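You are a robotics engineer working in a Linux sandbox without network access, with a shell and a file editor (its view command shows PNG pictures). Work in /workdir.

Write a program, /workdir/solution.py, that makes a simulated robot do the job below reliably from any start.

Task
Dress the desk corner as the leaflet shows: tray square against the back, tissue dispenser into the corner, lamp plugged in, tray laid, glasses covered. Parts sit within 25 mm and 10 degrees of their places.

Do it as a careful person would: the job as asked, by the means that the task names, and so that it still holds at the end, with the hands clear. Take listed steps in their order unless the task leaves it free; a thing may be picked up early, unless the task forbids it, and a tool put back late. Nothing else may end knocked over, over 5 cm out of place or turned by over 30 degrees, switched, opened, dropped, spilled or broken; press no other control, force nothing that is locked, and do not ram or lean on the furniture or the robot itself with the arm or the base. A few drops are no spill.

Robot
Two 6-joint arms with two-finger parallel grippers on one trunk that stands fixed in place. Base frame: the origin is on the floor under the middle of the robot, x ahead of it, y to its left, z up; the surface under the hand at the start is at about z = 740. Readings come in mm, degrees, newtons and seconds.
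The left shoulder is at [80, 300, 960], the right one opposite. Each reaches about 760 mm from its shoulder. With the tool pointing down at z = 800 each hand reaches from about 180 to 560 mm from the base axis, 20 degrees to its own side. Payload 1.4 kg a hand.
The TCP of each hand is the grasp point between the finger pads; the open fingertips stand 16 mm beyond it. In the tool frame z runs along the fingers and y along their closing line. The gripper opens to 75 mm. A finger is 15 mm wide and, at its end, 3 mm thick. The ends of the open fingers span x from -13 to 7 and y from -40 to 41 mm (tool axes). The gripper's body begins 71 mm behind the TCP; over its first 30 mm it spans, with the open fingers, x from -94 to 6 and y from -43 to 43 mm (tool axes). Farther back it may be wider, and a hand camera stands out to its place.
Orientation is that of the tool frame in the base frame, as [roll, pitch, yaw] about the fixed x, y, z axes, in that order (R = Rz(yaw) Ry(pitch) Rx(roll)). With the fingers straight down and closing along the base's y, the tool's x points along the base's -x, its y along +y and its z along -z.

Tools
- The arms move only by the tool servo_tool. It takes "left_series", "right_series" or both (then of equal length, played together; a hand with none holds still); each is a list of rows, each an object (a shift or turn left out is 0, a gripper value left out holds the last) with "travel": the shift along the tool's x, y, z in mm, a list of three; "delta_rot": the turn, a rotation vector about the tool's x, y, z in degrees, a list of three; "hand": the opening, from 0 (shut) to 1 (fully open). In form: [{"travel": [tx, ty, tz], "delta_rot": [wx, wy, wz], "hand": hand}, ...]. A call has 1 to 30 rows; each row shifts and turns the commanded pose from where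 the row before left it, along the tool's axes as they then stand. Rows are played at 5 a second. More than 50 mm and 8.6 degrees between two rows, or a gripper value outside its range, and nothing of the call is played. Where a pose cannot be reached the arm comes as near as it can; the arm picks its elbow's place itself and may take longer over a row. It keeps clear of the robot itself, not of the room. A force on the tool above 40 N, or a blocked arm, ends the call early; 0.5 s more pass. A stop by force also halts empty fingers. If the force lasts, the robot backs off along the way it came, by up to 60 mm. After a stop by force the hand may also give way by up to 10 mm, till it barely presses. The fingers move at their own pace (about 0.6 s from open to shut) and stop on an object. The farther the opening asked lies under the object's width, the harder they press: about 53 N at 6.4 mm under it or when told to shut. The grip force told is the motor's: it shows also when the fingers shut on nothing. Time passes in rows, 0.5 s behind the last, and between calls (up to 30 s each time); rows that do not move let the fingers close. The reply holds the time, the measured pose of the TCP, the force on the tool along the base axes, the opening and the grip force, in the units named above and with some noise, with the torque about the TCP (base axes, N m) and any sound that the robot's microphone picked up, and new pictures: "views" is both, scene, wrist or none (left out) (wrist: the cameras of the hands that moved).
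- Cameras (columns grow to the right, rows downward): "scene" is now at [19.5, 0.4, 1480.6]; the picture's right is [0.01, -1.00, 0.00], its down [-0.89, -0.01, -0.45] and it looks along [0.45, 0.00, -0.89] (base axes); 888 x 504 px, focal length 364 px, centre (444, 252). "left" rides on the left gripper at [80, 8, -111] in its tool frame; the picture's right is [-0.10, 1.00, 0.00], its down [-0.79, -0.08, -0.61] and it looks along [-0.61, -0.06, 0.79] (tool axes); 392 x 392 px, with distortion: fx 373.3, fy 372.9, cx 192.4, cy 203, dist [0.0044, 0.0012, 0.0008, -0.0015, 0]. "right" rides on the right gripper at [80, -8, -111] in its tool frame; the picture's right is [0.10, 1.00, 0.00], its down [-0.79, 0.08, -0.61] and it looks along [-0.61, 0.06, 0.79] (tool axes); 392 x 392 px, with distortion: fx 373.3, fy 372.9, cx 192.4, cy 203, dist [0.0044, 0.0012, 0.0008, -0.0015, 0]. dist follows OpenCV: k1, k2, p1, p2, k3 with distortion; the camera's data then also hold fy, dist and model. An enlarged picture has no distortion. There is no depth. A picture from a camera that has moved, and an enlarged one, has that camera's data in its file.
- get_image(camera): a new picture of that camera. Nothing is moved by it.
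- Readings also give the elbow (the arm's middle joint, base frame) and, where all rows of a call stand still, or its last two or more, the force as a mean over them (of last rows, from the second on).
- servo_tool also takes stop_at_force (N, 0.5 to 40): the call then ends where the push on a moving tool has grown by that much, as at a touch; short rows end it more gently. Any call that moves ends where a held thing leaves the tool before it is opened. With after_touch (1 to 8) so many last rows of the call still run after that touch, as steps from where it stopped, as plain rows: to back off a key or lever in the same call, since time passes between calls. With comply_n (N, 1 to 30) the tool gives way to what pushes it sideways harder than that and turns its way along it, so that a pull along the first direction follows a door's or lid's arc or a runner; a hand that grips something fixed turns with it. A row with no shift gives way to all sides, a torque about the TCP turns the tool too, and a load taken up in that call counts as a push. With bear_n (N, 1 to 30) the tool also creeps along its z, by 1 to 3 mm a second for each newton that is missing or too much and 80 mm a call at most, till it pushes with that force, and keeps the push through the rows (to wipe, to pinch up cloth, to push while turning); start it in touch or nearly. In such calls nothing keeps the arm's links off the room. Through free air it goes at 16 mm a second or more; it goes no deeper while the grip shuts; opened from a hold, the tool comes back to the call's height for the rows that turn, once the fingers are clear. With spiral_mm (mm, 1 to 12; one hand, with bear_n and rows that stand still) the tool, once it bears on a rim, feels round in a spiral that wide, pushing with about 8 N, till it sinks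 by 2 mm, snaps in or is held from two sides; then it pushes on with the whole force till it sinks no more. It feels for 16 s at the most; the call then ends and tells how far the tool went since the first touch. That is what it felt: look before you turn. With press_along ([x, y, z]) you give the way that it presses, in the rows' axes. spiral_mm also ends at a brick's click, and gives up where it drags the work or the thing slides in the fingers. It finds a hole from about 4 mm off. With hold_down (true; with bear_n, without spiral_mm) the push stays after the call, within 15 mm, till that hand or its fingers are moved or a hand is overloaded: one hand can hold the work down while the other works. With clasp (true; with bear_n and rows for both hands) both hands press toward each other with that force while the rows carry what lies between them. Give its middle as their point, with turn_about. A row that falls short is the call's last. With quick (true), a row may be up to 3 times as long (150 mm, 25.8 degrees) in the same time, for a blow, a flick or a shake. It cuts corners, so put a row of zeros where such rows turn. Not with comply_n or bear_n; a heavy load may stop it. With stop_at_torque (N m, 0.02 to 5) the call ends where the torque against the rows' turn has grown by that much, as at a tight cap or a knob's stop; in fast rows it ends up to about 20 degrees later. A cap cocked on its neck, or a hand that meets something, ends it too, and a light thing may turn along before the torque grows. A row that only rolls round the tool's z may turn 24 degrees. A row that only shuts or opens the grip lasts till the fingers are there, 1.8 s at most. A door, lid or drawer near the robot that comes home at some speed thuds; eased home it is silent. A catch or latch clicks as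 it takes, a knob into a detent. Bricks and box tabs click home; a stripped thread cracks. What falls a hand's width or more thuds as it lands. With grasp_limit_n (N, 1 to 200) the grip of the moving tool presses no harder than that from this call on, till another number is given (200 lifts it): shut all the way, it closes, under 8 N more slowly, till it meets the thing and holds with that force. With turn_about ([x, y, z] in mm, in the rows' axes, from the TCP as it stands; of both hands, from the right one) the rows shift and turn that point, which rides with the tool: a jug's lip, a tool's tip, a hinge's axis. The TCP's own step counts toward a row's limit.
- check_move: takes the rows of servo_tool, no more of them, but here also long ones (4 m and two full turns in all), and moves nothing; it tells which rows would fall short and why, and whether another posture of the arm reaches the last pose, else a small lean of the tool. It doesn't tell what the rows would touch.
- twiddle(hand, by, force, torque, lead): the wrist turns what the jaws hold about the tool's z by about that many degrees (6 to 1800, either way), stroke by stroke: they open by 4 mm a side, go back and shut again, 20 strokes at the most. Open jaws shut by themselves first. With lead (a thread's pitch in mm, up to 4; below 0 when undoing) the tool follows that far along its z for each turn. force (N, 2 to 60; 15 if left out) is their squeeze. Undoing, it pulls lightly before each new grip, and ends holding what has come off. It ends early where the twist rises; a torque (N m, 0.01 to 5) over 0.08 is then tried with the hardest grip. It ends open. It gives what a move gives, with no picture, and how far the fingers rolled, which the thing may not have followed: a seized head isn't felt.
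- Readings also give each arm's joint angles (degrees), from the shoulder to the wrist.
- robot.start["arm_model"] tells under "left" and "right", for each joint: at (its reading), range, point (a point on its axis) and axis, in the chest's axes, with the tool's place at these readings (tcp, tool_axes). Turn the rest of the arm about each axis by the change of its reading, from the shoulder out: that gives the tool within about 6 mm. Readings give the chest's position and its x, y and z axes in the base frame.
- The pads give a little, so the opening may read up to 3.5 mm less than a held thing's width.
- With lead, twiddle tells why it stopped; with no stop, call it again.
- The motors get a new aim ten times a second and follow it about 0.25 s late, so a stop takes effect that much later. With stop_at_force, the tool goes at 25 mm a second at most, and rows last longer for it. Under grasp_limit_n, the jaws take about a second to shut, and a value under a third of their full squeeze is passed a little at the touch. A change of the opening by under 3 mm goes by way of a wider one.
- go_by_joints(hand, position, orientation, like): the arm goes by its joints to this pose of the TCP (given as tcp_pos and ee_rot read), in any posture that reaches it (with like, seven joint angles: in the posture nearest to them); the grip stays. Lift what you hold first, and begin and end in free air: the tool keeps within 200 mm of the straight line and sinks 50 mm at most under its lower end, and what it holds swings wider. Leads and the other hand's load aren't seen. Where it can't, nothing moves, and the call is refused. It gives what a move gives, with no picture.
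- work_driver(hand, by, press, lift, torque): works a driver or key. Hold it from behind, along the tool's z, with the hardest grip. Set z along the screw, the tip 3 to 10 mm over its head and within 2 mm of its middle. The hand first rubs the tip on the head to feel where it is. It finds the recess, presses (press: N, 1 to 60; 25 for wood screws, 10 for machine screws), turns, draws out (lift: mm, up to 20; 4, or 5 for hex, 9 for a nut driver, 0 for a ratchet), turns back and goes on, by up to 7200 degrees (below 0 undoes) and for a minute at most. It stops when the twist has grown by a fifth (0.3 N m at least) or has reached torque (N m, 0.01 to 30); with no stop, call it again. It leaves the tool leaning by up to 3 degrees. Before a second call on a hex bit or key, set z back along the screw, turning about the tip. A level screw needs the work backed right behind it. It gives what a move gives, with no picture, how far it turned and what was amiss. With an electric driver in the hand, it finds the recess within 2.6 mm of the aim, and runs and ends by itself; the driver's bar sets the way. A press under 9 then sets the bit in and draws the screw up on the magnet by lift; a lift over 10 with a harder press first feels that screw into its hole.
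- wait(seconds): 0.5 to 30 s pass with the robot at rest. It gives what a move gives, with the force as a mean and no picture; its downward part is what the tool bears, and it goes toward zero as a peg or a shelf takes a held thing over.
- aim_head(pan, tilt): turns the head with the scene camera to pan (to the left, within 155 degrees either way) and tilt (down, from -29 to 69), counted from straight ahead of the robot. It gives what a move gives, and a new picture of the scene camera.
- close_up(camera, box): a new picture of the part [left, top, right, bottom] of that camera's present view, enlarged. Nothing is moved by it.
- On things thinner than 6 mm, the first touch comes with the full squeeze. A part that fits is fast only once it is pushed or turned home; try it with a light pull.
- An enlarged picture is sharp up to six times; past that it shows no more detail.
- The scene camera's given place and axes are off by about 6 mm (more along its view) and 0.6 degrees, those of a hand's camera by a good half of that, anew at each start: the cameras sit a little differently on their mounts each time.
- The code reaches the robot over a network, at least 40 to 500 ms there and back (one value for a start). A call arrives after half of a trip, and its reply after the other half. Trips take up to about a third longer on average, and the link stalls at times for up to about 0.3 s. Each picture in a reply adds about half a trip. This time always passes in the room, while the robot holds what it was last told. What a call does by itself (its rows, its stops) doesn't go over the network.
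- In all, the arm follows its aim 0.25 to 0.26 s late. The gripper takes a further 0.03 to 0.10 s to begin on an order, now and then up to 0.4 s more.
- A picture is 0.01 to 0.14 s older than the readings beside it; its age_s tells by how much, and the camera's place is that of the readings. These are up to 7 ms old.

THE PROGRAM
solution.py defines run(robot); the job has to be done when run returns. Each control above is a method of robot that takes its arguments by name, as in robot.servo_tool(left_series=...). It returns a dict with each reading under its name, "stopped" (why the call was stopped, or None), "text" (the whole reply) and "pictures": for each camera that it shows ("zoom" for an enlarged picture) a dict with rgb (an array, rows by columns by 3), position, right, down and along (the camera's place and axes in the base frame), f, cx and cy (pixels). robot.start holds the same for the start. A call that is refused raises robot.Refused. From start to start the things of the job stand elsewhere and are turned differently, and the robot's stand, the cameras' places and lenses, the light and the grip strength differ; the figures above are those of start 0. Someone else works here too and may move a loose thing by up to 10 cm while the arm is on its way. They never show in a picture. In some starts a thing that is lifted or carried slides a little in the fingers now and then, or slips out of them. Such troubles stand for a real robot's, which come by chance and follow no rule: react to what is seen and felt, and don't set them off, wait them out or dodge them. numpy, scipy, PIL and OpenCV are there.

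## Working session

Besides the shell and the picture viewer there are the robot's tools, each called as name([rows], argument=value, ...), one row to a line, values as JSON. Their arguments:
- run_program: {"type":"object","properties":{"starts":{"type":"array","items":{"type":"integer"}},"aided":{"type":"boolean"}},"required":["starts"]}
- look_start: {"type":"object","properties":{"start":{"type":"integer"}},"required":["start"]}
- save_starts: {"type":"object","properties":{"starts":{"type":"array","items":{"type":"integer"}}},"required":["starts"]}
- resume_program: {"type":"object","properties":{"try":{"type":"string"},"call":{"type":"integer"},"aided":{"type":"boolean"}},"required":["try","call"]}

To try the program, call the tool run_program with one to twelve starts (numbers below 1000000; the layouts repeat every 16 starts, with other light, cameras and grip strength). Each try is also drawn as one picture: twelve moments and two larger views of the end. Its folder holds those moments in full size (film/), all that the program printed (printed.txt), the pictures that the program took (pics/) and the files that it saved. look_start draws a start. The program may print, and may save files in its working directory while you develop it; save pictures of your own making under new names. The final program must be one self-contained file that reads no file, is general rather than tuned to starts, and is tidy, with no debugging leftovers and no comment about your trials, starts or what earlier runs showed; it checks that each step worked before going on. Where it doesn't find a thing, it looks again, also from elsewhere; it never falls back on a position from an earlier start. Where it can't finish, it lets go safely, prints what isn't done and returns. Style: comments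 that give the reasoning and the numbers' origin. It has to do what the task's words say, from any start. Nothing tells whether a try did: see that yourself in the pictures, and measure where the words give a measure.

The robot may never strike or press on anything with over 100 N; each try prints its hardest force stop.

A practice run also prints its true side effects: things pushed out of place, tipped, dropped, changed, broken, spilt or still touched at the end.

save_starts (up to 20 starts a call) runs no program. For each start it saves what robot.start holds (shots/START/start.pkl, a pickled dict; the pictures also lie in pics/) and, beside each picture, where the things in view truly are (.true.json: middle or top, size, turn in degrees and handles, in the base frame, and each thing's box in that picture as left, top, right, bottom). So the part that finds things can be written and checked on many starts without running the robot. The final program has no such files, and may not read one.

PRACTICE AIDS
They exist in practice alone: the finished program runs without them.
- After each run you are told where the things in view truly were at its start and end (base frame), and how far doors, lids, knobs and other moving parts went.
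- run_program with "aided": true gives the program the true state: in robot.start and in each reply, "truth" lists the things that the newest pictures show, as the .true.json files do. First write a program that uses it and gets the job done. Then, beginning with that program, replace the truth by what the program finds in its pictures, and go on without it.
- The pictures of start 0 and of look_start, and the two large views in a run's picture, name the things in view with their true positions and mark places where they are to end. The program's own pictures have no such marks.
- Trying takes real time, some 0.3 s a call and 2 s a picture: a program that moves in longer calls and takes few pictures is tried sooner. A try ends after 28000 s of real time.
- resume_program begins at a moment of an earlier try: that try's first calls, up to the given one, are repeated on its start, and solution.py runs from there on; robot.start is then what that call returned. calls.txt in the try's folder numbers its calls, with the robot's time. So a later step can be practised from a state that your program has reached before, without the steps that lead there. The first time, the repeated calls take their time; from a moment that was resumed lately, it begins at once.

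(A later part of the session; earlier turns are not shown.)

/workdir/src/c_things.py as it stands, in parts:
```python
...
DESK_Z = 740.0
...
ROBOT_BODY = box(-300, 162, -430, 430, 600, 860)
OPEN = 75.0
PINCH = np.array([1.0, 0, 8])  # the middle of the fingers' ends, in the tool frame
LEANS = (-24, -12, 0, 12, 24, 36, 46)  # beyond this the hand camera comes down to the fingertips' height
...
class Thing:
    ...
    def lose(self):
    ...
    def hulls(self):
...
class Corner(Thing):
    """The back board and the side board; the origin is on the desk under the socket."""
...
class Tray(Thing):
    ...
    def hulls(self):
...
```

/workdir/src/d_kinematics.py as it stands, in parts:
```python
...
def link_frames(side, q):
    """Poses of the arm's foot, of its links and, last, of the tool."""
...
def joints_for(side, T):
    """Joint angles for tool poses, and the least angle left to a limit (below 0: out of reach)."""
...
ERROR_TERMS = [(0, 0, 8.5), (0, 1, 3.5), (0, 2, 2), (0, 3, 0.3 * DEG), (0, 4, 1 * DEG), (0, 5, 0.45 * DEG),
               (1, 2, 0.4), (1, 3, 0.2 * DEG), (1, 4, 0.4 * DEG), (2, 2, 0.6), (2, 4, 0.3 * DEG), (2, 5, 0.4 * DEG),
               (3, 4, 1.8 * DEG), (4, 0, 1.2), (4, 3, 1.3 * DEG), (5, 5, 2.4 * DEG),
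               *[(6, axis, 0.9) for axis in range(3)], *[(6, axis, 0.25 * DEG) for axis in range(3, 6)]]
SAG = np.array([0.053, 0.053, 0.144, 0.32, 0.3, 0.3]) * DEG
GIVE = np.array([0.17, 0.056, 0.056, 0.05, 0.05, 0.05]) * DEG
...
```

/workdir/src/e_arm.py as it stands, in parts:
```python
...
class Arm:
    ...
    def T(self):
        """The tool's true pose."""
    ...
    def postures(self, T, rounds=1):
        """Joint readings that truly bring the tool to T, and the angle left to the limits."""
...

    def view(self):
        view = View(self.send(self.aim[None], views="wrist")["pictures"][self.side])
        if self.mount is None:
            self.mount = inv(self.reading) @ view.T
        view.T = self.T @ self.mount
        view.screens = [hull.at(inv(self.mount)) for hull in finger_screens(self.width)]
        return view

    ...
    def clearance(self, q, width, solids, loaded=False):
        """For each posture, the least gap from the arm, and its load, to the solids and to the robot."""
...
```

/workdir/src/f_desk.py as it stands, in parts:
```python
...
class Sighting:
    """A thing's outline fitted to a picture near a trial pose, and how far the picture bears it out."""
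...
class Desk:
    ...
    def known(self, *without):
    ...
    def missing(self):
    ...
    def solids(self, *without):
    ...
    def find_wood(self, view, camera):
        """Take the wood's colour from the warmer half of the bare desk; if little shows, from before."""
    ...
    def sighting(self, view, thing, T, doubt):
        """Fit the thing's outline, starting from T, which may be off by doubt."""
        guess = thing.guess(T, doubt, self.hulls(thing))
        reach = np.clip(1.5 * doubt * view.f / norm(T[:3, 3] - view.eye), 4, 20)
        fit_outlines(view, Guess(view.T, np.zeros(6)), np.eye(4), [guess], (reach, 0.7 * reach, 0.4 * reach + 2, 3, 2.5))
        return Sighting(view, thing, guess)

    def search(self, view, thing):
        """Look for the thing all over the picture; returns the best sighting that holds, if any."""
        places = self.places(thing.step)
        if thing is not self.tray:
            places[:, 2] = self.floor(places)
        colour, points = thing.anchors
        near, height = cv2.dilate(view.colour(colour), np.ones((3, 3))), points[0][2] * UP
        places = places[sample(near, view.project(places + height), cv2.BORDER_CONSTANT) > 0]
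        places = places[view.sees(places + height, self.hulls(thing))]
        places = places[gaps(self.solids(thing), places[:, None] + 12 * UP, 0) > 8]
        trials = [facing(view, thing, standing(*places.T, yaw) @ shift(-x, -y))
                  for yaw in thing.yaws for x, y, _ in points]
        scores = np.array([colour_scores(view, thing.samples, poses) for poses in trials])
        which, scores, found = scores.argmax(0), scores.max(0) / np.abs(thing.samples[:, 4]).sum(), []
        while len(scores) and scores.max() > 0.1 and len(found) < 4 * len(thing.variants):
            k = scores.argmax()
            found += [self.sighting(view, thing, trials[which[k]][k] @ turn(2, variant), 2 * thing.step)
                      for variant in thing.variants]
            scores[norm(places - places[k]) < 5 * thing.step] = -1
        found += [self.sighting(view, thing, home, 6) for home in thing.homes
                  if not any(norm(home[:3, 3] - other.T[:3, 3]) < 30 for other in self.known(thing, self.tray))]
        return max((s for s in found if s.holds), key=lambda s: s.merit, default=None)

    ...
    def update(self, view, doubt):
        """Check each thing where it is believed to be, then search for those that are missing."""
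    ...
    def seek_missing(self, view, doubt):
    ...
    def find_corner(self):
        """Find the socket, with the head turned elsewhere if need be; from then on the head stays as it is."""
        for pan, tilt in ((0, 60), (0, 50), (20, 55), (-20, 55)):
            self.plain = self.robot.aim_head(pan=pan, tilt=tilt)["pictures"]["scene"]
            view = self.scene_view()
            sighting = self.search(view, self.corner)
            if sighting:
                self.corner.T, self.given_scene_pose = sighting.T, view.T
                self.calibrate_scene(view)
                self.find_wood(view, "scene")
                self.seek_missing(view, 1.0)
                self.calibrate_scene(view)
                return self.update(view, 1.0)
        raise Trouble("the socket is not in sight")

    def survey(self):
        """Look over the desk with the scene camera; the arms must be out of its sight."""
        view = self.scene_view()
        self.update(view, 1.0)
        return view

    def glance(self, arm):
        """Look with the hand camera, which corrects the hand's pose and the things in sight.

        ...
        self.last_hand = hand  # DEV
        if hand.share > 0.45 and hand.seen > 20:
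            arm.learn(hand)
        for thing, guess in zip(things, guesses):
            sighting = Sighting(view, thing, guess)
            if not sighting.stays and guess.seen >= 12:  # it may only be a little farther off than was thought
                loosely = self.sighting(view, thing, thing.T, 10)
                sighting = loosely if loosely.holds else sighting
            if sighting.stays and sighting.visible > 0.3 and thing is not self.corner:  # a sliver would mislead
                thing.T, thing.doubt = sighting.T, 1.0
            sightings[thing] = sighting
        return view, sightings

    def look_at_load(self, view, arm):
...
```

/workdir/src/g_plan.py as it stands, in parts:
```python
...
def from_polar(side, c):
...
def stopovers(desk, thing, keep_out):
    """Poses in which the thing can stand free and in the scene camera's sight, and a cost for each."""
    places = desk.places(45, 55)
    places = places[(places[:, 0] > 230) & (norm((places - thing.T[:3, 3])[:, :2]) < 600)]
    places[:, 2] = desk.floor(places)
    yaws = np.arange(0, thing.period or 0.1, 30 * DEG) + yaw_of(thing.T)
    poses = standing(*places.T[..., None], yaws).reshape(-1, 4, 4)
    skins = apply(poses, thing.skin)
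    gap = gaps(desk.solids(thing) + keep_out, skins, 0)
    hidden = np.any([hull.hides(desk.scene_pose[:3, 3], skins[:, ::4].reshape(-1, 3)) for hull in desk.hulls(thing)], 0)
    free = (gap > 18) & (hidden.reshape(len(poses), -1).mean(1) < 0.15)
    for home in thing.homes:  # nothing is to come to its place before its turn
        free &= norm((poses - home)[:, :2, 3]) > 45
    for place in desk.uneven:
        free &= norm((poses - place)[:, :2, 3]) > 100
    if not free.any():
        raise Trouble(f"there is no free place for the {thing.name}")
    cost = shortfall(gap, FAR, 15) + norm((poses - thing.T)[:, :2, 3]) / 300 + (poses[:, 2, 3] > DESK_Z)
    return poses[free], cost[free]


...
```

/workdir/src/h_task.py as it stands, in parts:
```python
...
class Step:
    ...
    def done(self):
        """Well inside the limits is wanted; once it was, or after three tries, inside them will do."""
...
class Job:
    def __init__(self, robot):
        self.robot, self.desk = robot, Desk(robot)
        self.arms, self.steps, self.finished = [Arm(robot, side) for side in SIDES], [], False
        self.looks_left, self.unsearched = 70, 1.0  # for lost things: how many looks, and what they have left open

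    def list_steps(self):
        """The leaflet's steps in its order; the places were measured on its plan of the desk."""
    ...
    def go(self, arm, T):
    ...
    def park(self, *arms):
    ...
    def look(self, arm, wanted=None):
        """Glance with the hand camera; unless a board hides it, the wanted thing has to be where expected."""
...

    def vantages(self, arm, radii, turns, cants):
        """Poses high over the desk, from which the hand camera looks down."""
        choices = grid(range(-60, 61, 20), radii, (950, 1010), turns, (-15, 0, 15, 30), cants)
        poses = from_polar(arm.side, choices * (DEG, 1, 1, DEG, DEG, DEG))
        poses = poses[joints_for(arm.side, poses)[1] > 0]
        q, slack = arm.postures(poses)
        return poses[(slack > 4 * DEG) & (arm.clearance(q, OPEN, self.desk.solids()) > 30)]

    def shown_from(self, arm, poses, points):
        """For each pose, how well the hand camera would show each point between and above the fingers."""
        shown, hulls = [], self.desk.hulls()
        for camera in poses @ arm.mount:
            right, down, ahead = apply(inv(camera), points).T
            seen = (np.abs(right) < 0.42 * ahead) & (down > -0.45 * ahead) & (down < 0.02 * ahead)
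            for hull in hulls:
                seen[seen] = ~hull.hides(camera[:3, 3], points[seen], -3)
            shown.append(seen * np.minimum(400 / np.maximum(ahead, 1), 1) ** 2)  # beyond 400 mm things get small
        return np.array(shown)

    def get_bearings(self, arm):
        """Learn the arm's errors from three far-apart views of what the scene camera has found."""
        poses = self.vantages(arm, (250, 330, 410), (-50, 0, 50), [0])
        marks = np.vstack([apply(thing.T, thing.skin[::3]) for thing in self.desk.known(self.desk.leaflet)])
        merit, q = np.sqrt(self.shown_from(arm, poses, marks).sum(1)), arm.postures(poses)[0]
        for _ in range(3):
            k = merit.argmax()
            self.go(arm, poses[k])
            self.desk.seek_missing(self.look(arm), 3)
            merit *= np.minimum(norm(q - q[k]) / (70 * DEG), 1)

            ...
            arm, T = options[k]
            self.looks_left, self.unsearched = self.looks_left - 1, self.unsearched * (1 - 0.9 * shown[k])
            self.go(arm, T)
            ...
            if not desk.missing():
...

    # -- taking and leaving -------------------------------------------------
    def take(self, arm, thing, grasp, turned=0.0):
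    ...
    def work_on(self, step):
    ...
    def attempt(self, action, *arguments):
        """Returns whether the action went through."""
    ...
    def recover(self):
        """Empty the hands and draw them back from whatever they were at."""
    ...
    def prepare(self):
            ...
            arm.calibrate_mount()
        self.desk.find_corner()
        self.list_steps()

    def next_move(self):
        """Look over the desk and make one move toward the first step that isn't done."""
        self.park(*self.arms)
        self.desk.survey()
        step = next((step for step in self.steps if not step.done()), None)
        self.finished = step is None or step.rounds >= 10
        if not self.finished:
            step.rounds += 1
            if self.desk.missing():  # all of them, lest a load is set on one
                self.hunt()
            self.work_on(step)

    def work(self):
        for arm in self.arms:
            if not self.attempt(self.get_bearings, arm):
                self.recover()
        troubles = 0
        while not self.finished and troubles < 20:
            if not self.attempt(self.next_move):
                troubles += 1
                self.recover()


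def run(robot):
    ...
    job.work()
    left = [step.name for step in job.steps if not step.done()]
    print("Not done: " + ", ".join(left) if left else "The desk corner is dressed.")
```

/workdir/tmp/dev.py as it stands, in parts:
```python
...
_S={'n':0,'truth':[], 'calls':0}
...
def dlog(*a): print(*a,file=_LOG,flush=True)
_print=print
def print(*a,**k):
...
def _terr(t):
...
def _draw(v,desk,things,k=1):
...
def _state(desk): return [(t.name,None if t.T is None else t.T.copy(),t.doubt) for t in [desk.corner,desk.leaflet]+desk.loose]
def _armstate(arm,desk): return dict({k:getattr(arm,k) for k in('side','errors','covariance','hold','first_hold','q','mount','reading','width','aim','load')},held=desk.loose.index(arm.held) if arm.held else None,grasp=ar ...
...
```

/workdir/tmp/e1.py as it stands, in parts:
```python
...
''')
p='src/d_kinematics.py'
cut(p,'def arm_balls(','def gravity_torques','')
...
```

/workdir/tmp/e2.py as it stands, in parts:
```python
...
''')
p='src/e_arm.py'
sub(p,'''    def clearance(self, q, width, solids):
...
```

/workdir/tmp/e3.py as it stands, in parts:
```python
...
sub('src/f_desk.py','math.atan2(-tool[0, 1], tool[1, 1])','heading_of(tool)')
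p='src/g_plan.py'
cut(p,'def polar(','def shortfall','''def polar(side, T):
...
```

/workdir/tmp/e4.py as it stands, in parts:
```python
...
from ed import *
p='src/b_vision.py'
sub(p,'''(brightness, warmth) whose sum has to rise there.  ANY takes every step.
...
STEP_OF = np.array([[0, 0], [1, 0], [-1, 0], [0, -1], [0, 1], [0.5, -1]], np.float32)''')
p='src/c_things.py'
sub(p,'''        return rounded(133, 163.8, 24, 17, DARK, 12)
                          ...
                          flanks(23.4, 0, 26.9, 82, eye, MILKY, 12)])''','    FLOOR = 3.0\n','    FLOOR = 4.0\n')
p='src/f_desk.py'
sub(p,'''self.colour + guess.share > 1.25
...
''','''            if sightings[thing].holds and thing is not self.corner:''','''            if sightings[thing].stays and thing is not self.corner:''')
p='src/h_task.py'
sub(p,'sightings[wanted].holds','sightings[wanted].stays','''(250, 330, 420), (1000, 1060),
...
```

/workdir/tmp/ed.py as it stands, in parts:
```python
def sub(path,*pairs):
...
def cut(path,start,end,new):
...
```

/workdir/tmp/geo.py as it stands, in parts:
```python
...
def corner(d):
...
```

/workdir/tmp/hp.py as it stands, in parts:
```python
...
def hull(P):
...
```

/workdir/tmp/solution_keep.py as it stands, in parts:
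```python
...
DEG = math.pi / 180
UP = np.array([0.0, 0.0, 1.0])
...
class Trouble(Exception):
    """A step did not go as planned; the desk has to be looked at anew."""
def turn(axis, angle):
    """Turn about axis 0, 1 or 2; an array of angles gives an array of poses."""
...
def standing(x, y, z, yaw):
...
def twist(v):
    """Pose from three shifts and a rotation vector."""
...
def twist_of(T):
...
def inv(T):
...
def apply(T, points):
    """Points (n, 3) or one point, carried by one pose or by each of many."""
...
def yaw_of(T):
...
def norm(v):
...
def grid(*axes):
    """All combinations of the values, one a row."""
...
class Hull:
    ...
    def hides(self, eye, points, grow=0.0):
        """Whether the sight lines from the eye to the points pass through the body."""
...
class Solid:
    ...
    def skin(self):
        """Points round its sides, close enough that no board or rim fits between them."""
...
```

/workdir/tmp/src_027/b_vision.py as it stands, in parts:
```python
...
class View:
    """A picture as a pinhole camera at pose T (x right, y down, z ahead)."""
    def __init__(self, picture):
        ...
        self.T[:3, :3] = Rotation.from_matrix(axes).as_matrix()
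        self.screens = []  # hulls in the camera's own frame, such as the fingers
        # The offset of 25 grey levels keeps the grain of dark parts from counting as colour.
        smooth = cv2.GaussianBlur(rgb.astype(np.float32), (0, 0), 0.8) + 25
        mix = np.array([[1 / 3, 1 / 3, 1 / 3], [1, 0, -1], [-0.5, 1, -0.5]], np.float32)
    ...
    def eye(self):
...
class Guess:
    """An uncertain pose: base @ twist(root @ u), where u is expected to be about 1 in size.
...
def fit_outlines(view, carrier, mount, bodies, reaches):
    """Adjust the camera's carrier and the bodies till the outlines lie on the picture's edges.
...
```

```bash
cd /workdir && cat > tmp/p.py <<'EOF'
from ed import *
D='src/f_desk.py'; H='src/h_task.py'
sub('src/b_vision.py','''        self.screens = []  # hulls in the camera's own frame, such as the fingers
''','''        self.screens = []  # hulls in the camera's own frame, such as the fingers
        self.doubt = np.zeros(6)  # how far a search may take the camera to be off
''')
sub(D,'''        fit_outlines(view, Guess(view.T, np.zeros(6)), np.eye(4), [guess], (reach, 0.7 * reach, 0.4 * reach + 2, 3, 2.5))
        return Sighting(view, thing, guess)

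    def search(self, view, thing):
''','''        camera = Guess(view.T, view.doubt)
        fit_outlines(view, camera, np.eye(4), [guess], (reach, 0.7 * reach, 0.4 * reach + 2, 3, 2.5))
        sighting, view.T = Sighting(view, thing, guess), camera.base
        return sighting

    def search(self, view, thing, doubt=0):
''','''turn(2, variant), 2 * thing.step)''','''turn(2, variant), 2 * thing.step + doubt)''',
'''        """Find the socket, with the head turned elsewhere if need be; from then on the head stays as it is."""
''','''        """Find the socket with the head camera, turned elsewhere if need be; from then on the head stays as it is."""
''','''                return self.update(view, 1.0)
        raise Trouble("the socket is not in sight")
''','''                return self.update(view, 1.0)

    def spot_corner(self, arm):
        """Look for the socket with a hand camera whose true pose is still some degrees in doubt."""
        view = arm.view()
        self.find_wood(view, arm.side)
        view.doubt = np.array([8, 8, 8, 2.5 * DEG, 2.5 * DEG, 2.5 * DEG])
        sighting = self.search(view, self.corner, 25)
        if sighting:
            self.corner.T = sighting.T
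''','''            if sighting.stays and sighting.visible > 0.3 and thing is not self.corner:  # a sliver would mislead
                thing.T, thing.doubt = sighting.T, 1.0
''','''            if sighting.stays and sighting.visible > 0.3 and thing is not self.corner:  # a sliver would mislead
                thing.T, thing.doubt = sighting.T, 1.0
            elif sighting.gone and sighting.visible > 0.6 and thing is not self.corner:
                thing.doubt = 3.0
''')
sub('src/g_plan.py','hull.hides(desk.scene_pose[:3, 3], skins','hull.hides(HEAD, skins')
sub('src/c_things.py','''OPEN = 75.0
''','''HEAD = np.array([20.0, 0, 1480])  # about where the head camera is
OPEN = 75.0
''')
sub('src/e_arm.py','''    def view(self):
''','''    def loosen_foot(self, spread):
        """Allow for a desk that is believed to be this far from where it is: mm along x and y, and a turn."""
        self.covariance[FOOT_TERMS, FOOT_TERMS] += (spread / FOOT_SIZES) ** 2

    @property
    def foot_error(self):
        """The level part of the foot's error, as a pose that carries the base frame."""
        x, y, yaw = self.errors[FOOT_TERMS] * FOOT_SIZES
        foot = link_frames(self.side, self.q)[0]
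        return foot @ standing(x, y, 0, yaw) @ inv(foot)

    @foot_error.setter
    def foot_error(self, T):
        foot = link_frames(self.side, self.q)[0]
        self.errors[FOOT_TERMS] = twist_of(inv(foot) @ T @ foot)[[0, 1, 5]] / FOOT_SIZES

    def view(self):
''')
sub('src/d_kinematics.py','''SAG = np.array''','''FOOT_TERMS = [1, 2, 6]  # the foot's x, y and turn among an arm's errors, of which the first scales the sag
FOOT_SIZES = np.array([ERROR_TERMS[k - 1][2] for k in FOOT_TERMS])
SAG = np.array''')
cut(H,'    def vantages(self','    def shown_from','''    def vantages(self, arm, radii, turns, cants):
        """Poses high over the desk, from which the hand camera looks down."""
        choices = grid(range(-60, 61, 20), radii, (950, 1010), turns, (-15, 0, 15, 30), cants)
        if self.desk.leaflet.T is None:  # it is the one thing that stands this high, at the back of the desk
            choices = choices[choices[:, 1] <= 330]
        poses = from_polar(arm.side, choices * (DEG, 1, 1, DEG, DEG, DEG))
        poses = poses[joints_for(arm.side, poses)[1] > 0]
        q, slack = arm.postures(poses)
        return poses[(slack > 4 * DEG) & (arm.clearance(q, OPEN, self.desk.solids()) > 30)]

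''')
cut(H,'    def get_bearings(self','    # -- taking and leaving','''    def tour(self, points, worth, unseen, count):
        """Bring a hand, look after look, to where it shows most of the points' worth; unseen is kept up to date."""
        # Only a hand that is turned or canted brings its camera far enough to see down behind the boards.
        poses = [self.vantages(arm, (230, 300, 400, 470, 530), (-100, -60, 0, 60, 100), (-25, 0, 25))
                 for arm in self.arms]
        shown = np.vstack([self.shown_from(arm, own, points) for arm, own in zip(self.arms, poses)])
        options = [(arm, T) for arm, own in zip(self.arms, poses) for T in own]
        for _ in range(count):
            k = (shown @ (worth * unseen) * [1 if arm.is_parked else 1.5 for arm, _ in options]).argmax()
            unseen *= 1 - 0.9 * shown[k]
            self.go(*options[k])
            yield options[k][0]

    def get_bearings(self, arm, marks, seek=True):
        """Learn the arm's errors from three far-apart views of these points of known things."""
        poses = self.vantages(arm, (250, 330, 410), (-50, 0, 50), [0])
        merit, q = np.sqrt(self.shown_from(arm, poses, marks).sum(1)), arm.postures(poses)[0]
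        for _ in range(3):
            k = merit.argmax()
            self.go(arm, poses[k])
            view = self.look(arm)
            if seek:
                self.desk.seek_missing(view, 3)
            merit *= np.minimum(norm(q - q[k]) / (70 * DEG), 1)

    def find_corner_by_hand(self):
        """Without the head camera: spot the socket, then learn both arms' errors and its true place together.

        The corner is taken to be where it was spotted, and each arm's foot to be off instead.  As
        the feet stand where they should on the whole, their mean error is then the corner's.
        """
        desk = self.desk
        sockets = grid(range(400, 801, 50), range(-300, 401, 50), [DESK_Z + 85])
        for first in self.tour(sockets, np.exp(-(norm(sockets - sockets.mean(0)) / 250) ** 2), np.ones(len(sockets)), 8):
            desk.spot_corner(first)
            if desk.corner.T is not None:
                break
        else:
            raise Trouble("the socket is not in sight")
        arms = sorted(self.arms, key=lambda arm: arm is not first)
        first.loosen_foot(np.array([30, 30, 3 * DEG]))
        arms[1].loosen_foot(FOOT_SIZES)
        self.look(first)
        for count in (1, 2):
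            self.get_bearings(arms[count - 1], apply(desk.corner.T, Corner.samples[:, :3]), False)
            back = inv(twist(np.mean([twist_of(arm.foot_error) for arm in arms[:count]], 0)))
            desk.corner.T = back @ desk.corner.T
            for arm in arms[:count]:
                arm.foot_error = back @ arm.foot_error
            print("DEV corner", desk.corner.T[:3, 3], yaw_of(desk.corner.T) / DEG, twist_of(back)[[0, 1, 5]] * (1, 1, 57))

    def find_leaflet(self):
        """It stands on the back half of the desk, where no board hides it."""
        desk = self.desk
        places = apply(desk.corner.T, grid(range(50, 201, 50), range(-600, 701, 50), (20, 80)))
        for arm in self.tour(places, 1, np.ones(len(places)), 8):
            desk.seek_missing(self.look(arm), 5)
            if desk.leaflet.T is not None:
                return

    def hunt(self):
        """Look for lost things with the hand cameras, first where they were and where the head camera can't see."""
        desk = self.desk
        places = desk.places(25, 20) + 15 * UP
        hidden = np.any([hull.hides(HEAD, places) for hull in desk.hulls()], 0)
        worth = np.where(hidden | (desk.scene_pose is None), 1, 0.03)
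        for thing in desk.missing():
            if thing.lost_at is not None:  # it may have been moved by 100 mm
                worth *= 1 + 30 * np.exp(-(norm((places - thing.lost_at)[:, :2]) / 100) ** 2)
        worth *= norm(np.c_[places[:, 0] - 60, np.abs(places[:, 1]) - 300]) < 700  # the arms' reach
        if self.unsearched is None:
            self.unsearched = np.ones(len(places))
        for arm in self.tour(places, worth, self.unsearched, min(14, self.looks_left)):
            self.looks_left -= 1
            desk.seek_missing(self.look(arm), 5)
            if not desk.missing():
                self.unsearched = None
                return

    def inspect(self, things):
        """See with the hand cameras whether these things are where they are believed to be."""
        for thing in things:
            thing.doubt = max(thing.doubt, 2)
        tops = [apply(thing.T, thing.skin[thing.skin[:, 2] == thing.skin[:, 2].max()]) for thing in things]
        points, owners = np.vstack(tops), np.repeat(things, [len(top) for top in tops])
        worth, misses = np.concatenate([np.full(len(top), 1 / len(top)) for top in tops]), Counter()
        for arm in self.tour(points, worth, np.ones(len(points)), 2 + len(things)):
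            view, sightings = self.desk.glance(arm)
            for thing, sighting in sightings.items():
                misses[thing] += thing in things and sighting.gone and sighting.visible > 0.4
                if misses[thing] >= 2:  # from one side the light may deceive
                    thing.lose()
            self.desk.seek_missing(view, 5)
            worth *= [thing.T is not None and thing.doubt > 1 for thing in owners]
            if not worth.any():
                return

''')
sub(H,'''self.looks_left, self.unsearched = 70, 1.0''','''self.looks_left, self.unsearched = 90, None''',
'''        self.desk.find_corner()
        self.list_steps()
''','''        if "head pan, tilt" in self.robot.start:  # else the scene camera is one far off in the room
            self.desk.find_corner()
        if self.desk.corner.T is None:
            self.find_corner_by_hand()
        self.list_steps()

    def survey(self, things):
        """Look over the desk; without the head camera, over these things only."""
        self.park(*self.arms)
        if self.desk.scene_pose is not None:
            self.desk.survey()
        elif things:
            self.inspect(things)
            self.park(*self.arms)

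    def open_steps(self):
        return [step for step in self.steps if not step.done()]
''')
cut(H,'    def next_move(self):','        troubles = 0','''    def next_move(self):
        """Look over the desk and make one move toward the first step that isn't done."""
        desk = self.desk
        loose = desk.known(desk.corner, desk.leaflet)
        self.survey([thing for thing in loose if thing.doubt > 1 or not self.open_steps()])
        steps = self.open_steps()
        self.finished = not steps or steps[0].rounds >= 10
        if not self.finished:
            steps[0].rounds += 1
            if desk.missing():  # all of them, lest a load is set on one
                self.hunt()
            self.work_on(steps[0])

    def work(self):
        desk = self.desk
        for arm in self.arms if desk.scene_pose is not None else ():
            marks = np.vstack([apply(thing.T, thing.skin[::3]) for thing in desk.known(desk.leaflet)])
            if not self.attempt(self.get_bearings, arm, marks):
                self.recover()
        if desk.leaflet.T is None and not self.attempt(self.find_leaflet):
            self.recover()
''')
sub(H,"left = [step.name for step in job.steps if not step.done()]","left = [step.name for step in job.open_steps()]")
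EOF
PYTHONPATH=tmp python3 tmp/p.py && cat > tmp/x8.py <<'EOF'
# hand-only start-up test
_sc=Desk.spot_corner
def _spot(self,arm):
    n=_S['n']=_S['n']+1; before=_state(self); ab=_armstate(arm,self)
    _sc(self,arm)
    _pk.dump(dict(pic=_S['reply']['pictures'][arm.side],reply={k:v for k,v in _S['reply'].items() if k not in('pictures','truth')},state=before,after=_state(self),arm=ab,truth=_S['truth'],wood={}),open('g%03d.pkl'%n,'wb'))
    v=View(_S['reply']['pictures'][arm.side]); v.T=arm.T@arm.mount
    cv2.imwrite('g%03d.jpg'%n,_draw(v,self,self.known(),1.5)[...,::-1])
    dlog('#%d'%_S['calls'],'g%03d'%n,'spot',arm.side,None if self.corner.T is None else (self.corner.T[:3,3],yaw_of(self.corner.T)/DEG))
Desk.spot_corner=_spot
_sm=Desk.seek_missing
def _seek(self,view,doubt):
    m=[t for t in [self.leaflet]+self.loose if t.T is None]; _sm(self,view,doubt)
    f=[t for t in m if t.T is not None]
    if f: dlog('#%d'%_S['calls'],'found',*['%s%s'%(t.name[:3],_terr(t) or t.T[:2,3].round()) for t in f])
Desk.seek_missing=_seek
Desk.find_corner=lambda self: None
EOF
cat > tmp/x9.py <<'EOF'
def _stop(self,step):
    _print('corner',self.desk.corner.T[:3,3],round(yaw_of(self.desk.corner.T)/DEG,1),'missing',[t.name for t in self.desk.missing()],'leaflet',self.desk.leaflet.T is not None)
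    self.finished=True; self.steps=[]
Job.work_on=_stop
EOF
python3 tmp/build.py tmp/dev.py tmp/x8.py tmp/x9.py
```

```text
(no output)
```

run_program(starts=[28,42,49], aided=true)

```text
start 28: the program ran to its end; ended at 199 s after 69 calls; force stops 0; side effects: none; picture: runs/046_start28/film.png
truly, at the start (base frame, mm): guest tray middle [413.0, -7.0, 749.0], turned -96.0 degrees; tissue dispenser middle [394.0, 272.0, 769.0], turned -10.0 degrees; mini water bottle middle [489.0, -287.0, 808.0], turned 166.0 degrees; small tumbler middle [474.0, -362.0, 781.0], turned 5.0 degrees; glass cover middle [367.0, -246.0, 748.0], turned 9.0 degrees; mini water bottle middle [442.0, -434.0, 808.0], turned -83.0 degrees; small tumbler middle [280.0, -456.0, 781.0], turned 41.0 degrees; glass cover middle [369.0, -339.0, 748.0], turned -75.0 degrees; television handset middle [509.0, 489.0, 749.0], turned -46.0 degrees; plug-in lamp middle [270.0, 421.0, 771.0], turned -58.0 degrees
truly, at the end (base frame, mm): guest tray middle [413.0, -7.0, 749.0], turned -96.0 degrees; tissue dispenser middle [394.0, 272.0, 769.0], turned -10.0 degrees; mini water bottle middle [489.0, -287.0, 808.0], turned 166.0 degrees; small tumbler middle [474.0, -362.0, 781.0], turned 5.0 degrees; glass cover middle [367.0, -246.0, 748.0], turned 9.0 degrees; mini water bottle middle [442.0, -434.0, 808.0], turned -83.0 degrees; small tumbler middle [280.0, -456.0, 781.0], turned 41.0 degrees; glass cover middle [369.0, -339.0, 748.0], turned -75.0 degrees; plug-in lamp middle [270.0, 421.0, 771.0], turned -58.0 degrees
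corner [564.4 -18.  740. ] -0.4 missing [] leaflet True
The desk corner is dressed.
calls 69 cpu 17

start 42: the program ran to its end; ended at 177 s after 71 calls; force stops 0; side effects: none; picture: runs/046_start42/film.png
truly, at the start (base frame, mm): guest tray middle [412.0, 54.0, 749.0], turned -93.0 degrees; tissue dispenser middle [367.0, 330.0, 769.0], turned 172.0 degrees; mini water bottle middle [485.0, -287.0, 808.0], turned -25.0 degrees; small tumbler middle [519.0, -420.0, 781.0], turned -9.0 degrees; mini water bottle middle [381.0, -426.0, 808.0], turned -75.0 degrees; small tumbler middle [294.0, -431.0, 781.0], turned 17.0 degrees; glass cover middle [358.0, -249.0, 748.0], turned -179.0 degrees; television handset middle [550.0, 539.0, 749.0], turned 88.0 degrees; plug-in lamp middle [338.0, 495.0, 771.0], turned -52.0 degrees
truly, at the end (base frame, mm): guest tray middle [412.0, 54.0, 749.0], turned -93.0 degrees; tissue dispenser middle [367.0, 330.0, 769.0], turned 172.0 degrees; mini water bottle middle [485.0, -287.0, 808.0], turned -25.0 degrees; small tumbler middle [519.0, -420.0, 781.0], turned -9.0 degrees; mini water bottle middle [381.0, -426.0, 808.0], turned -75.0 degrees; small tumbler middle [294.0, -431.0, 781.0], turned 17.0 degrees; glass cover middle [358.0, -249.0, 748.0], turned -179.0 degrees; television handset middle [550.0, 539.0, 749.0], turned 88.0 degrees; plug-in lamp middle [338.0, 495.0, 771.0], turned -52.0 degrees
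corner [556.5  30.7 740. ] -0.9 missing [] leaflet True
The desk corner is dressed.
calls 71 cpu 22

start 49: the program ran to its end; ended at 264 s after 87 calls; force stops 0; side effects: none; picture: runs/046_start49/film.png
truly, at the start (base frame, mm): guest tray middle [329.0, 82.0, 749.0], turned 77.0 degrees; tissue dispenser middle [328.0, 354.0, 769.0], turned 174.0 degrees; mini water bottle middle [547.0, -167.0, 808.0], turned -162.0 degrees; small tumbler middle [484.0, -360.0, 781.0], turned -23.0 degrees; glass cover middle [264.0, -205.0, 748.0], turned 120.0 degrees; mini water bottle middle [456.0, -213.0, 808.0], turned 37.0 degrees; small tumbler middle [358.0, -207.0, 781.0], turned -69.0 degrees; glass cover middle [347.0, -339.0, 748.0], turned 10.0 degrees; leaflet middle [730.0, -298.0, 873.0], turned -91.0 degrees
truly, at the end (base frame, mm): guest tray middle [329.0, 82.0, 749.0], turned 77.0 degrees; tissue dispenser middle [328.0, 354.0, 769.0], turned 174.0 degrees; mini water bottle middle [547.0, -167.0, 808.0], turned -162.0 degrees; small tumbler middle [484.0, -360.0, 781.0], turned -23.0 degrees; glass cover middle [264.0, -205.0, 748.0], turned 120.0 degrees; mini water bottle middle [456.0, -213.0, 808.0], turned 37.0 degrees; small tumbler middle [358.0, -207.0, 781.0], turned -69.0 degrees; glass cover middle [347.0, -339.0, 748.0], turned 10.0 degrees; plug-in lamp middle [321.0, 588.0, 771.0], turned -122.0 degrees
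corner [504.9  87.1 740. ] -1.1 missing ['tray'] leaflet True
The desk corner is dressed.
calls 87 cpu 20
```

```bash
cd /workdir; ls; ls runs | tail -5; wc -l src/*; cat tmp/x8.py; cat tmp/x9.py; cat tmp/build.py
```

```text
data
pics
runs
shots
solution.py
src
start0
tmp
038_start28
038_start29
046_start28
046_start42
046_start49
   184 src/a_geometry.py
   283 src/b_vision.py
   256 src/c_things.py
   124 src/d_kinematics.py
   252 src/e_arm.py
   267 src/f_desk.py
   217 src/g_plan.py
   550 src/h_task.py
  2133 total
# hand-only start-up test
_sc=Desk.spot_corner
def _spot(self,arm):
    n=_S['n']=_S['n']+1; before=_state(self); ab=_armstate(arm,self)
    _sc(self,arm)
    _pk.dump(dict(pic=_S['reply']['pictures'][arm.side],reply={k:v for k,v in _S['reply'].items() if k not in('pictures','truth')},state=before,after=_state(self),arm=ab,truth=_S['truth'],wood={}),open('g%03d.pkl'%n,'wb'))
    v=View(_S['reply']['pictures'][arm.side]); v.T=arm.T@arm.mount
    cv2.imwrite('g%03d.jpg'%n,_draw(v,self,self.known(),1.5)[...,::-1])
    dlog('#%d'%_S['calls'],'g%03d'%n,'spot',arm.side,None if self.corner.T is None else (self.corner.T[:3,3],yaw_of(self.corner.T)/DEG))
Desk.spot_corner=_spot
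_sm=Desk.seek_missing
def _seek(self,view,doubt):
    m=[t for t in [self.leaflet]+self.loose if t.T is None]; _sm(self,view,doubt)
    f=[t for t in m if t.T is not None]
    if f: dlog('#%d'%_S['calls'],'found',*['%s%s'%(t.name[:3],_terr(t) or t.T[:2,3].round()) for t in f])
Desk.seek_missing=_seek
Desk.find_corner=lambda self: None
def _stop(self,step):
    _print('corner',self.desk.corner.T[:3,3],round(yaw_of(self.desk.corner.T)/DEG,1),'missing',[t.name for t in self.desk.missing()],'leaflet',self.desk.leaflet.T is not None)
    self.finished=True; self.steps=[]
Job.work_on=_stop
import sys,glob
src=''.join(open(f).read() for f in sorted(glob.glob('/workdir/src/[a-z]_*.py')))
for extra in sys.argv[1:]: src+='\n'+open(extra).read()
open('/workdir/solution.py','w').write(src)
compile(src,'solution.py','exec')
```

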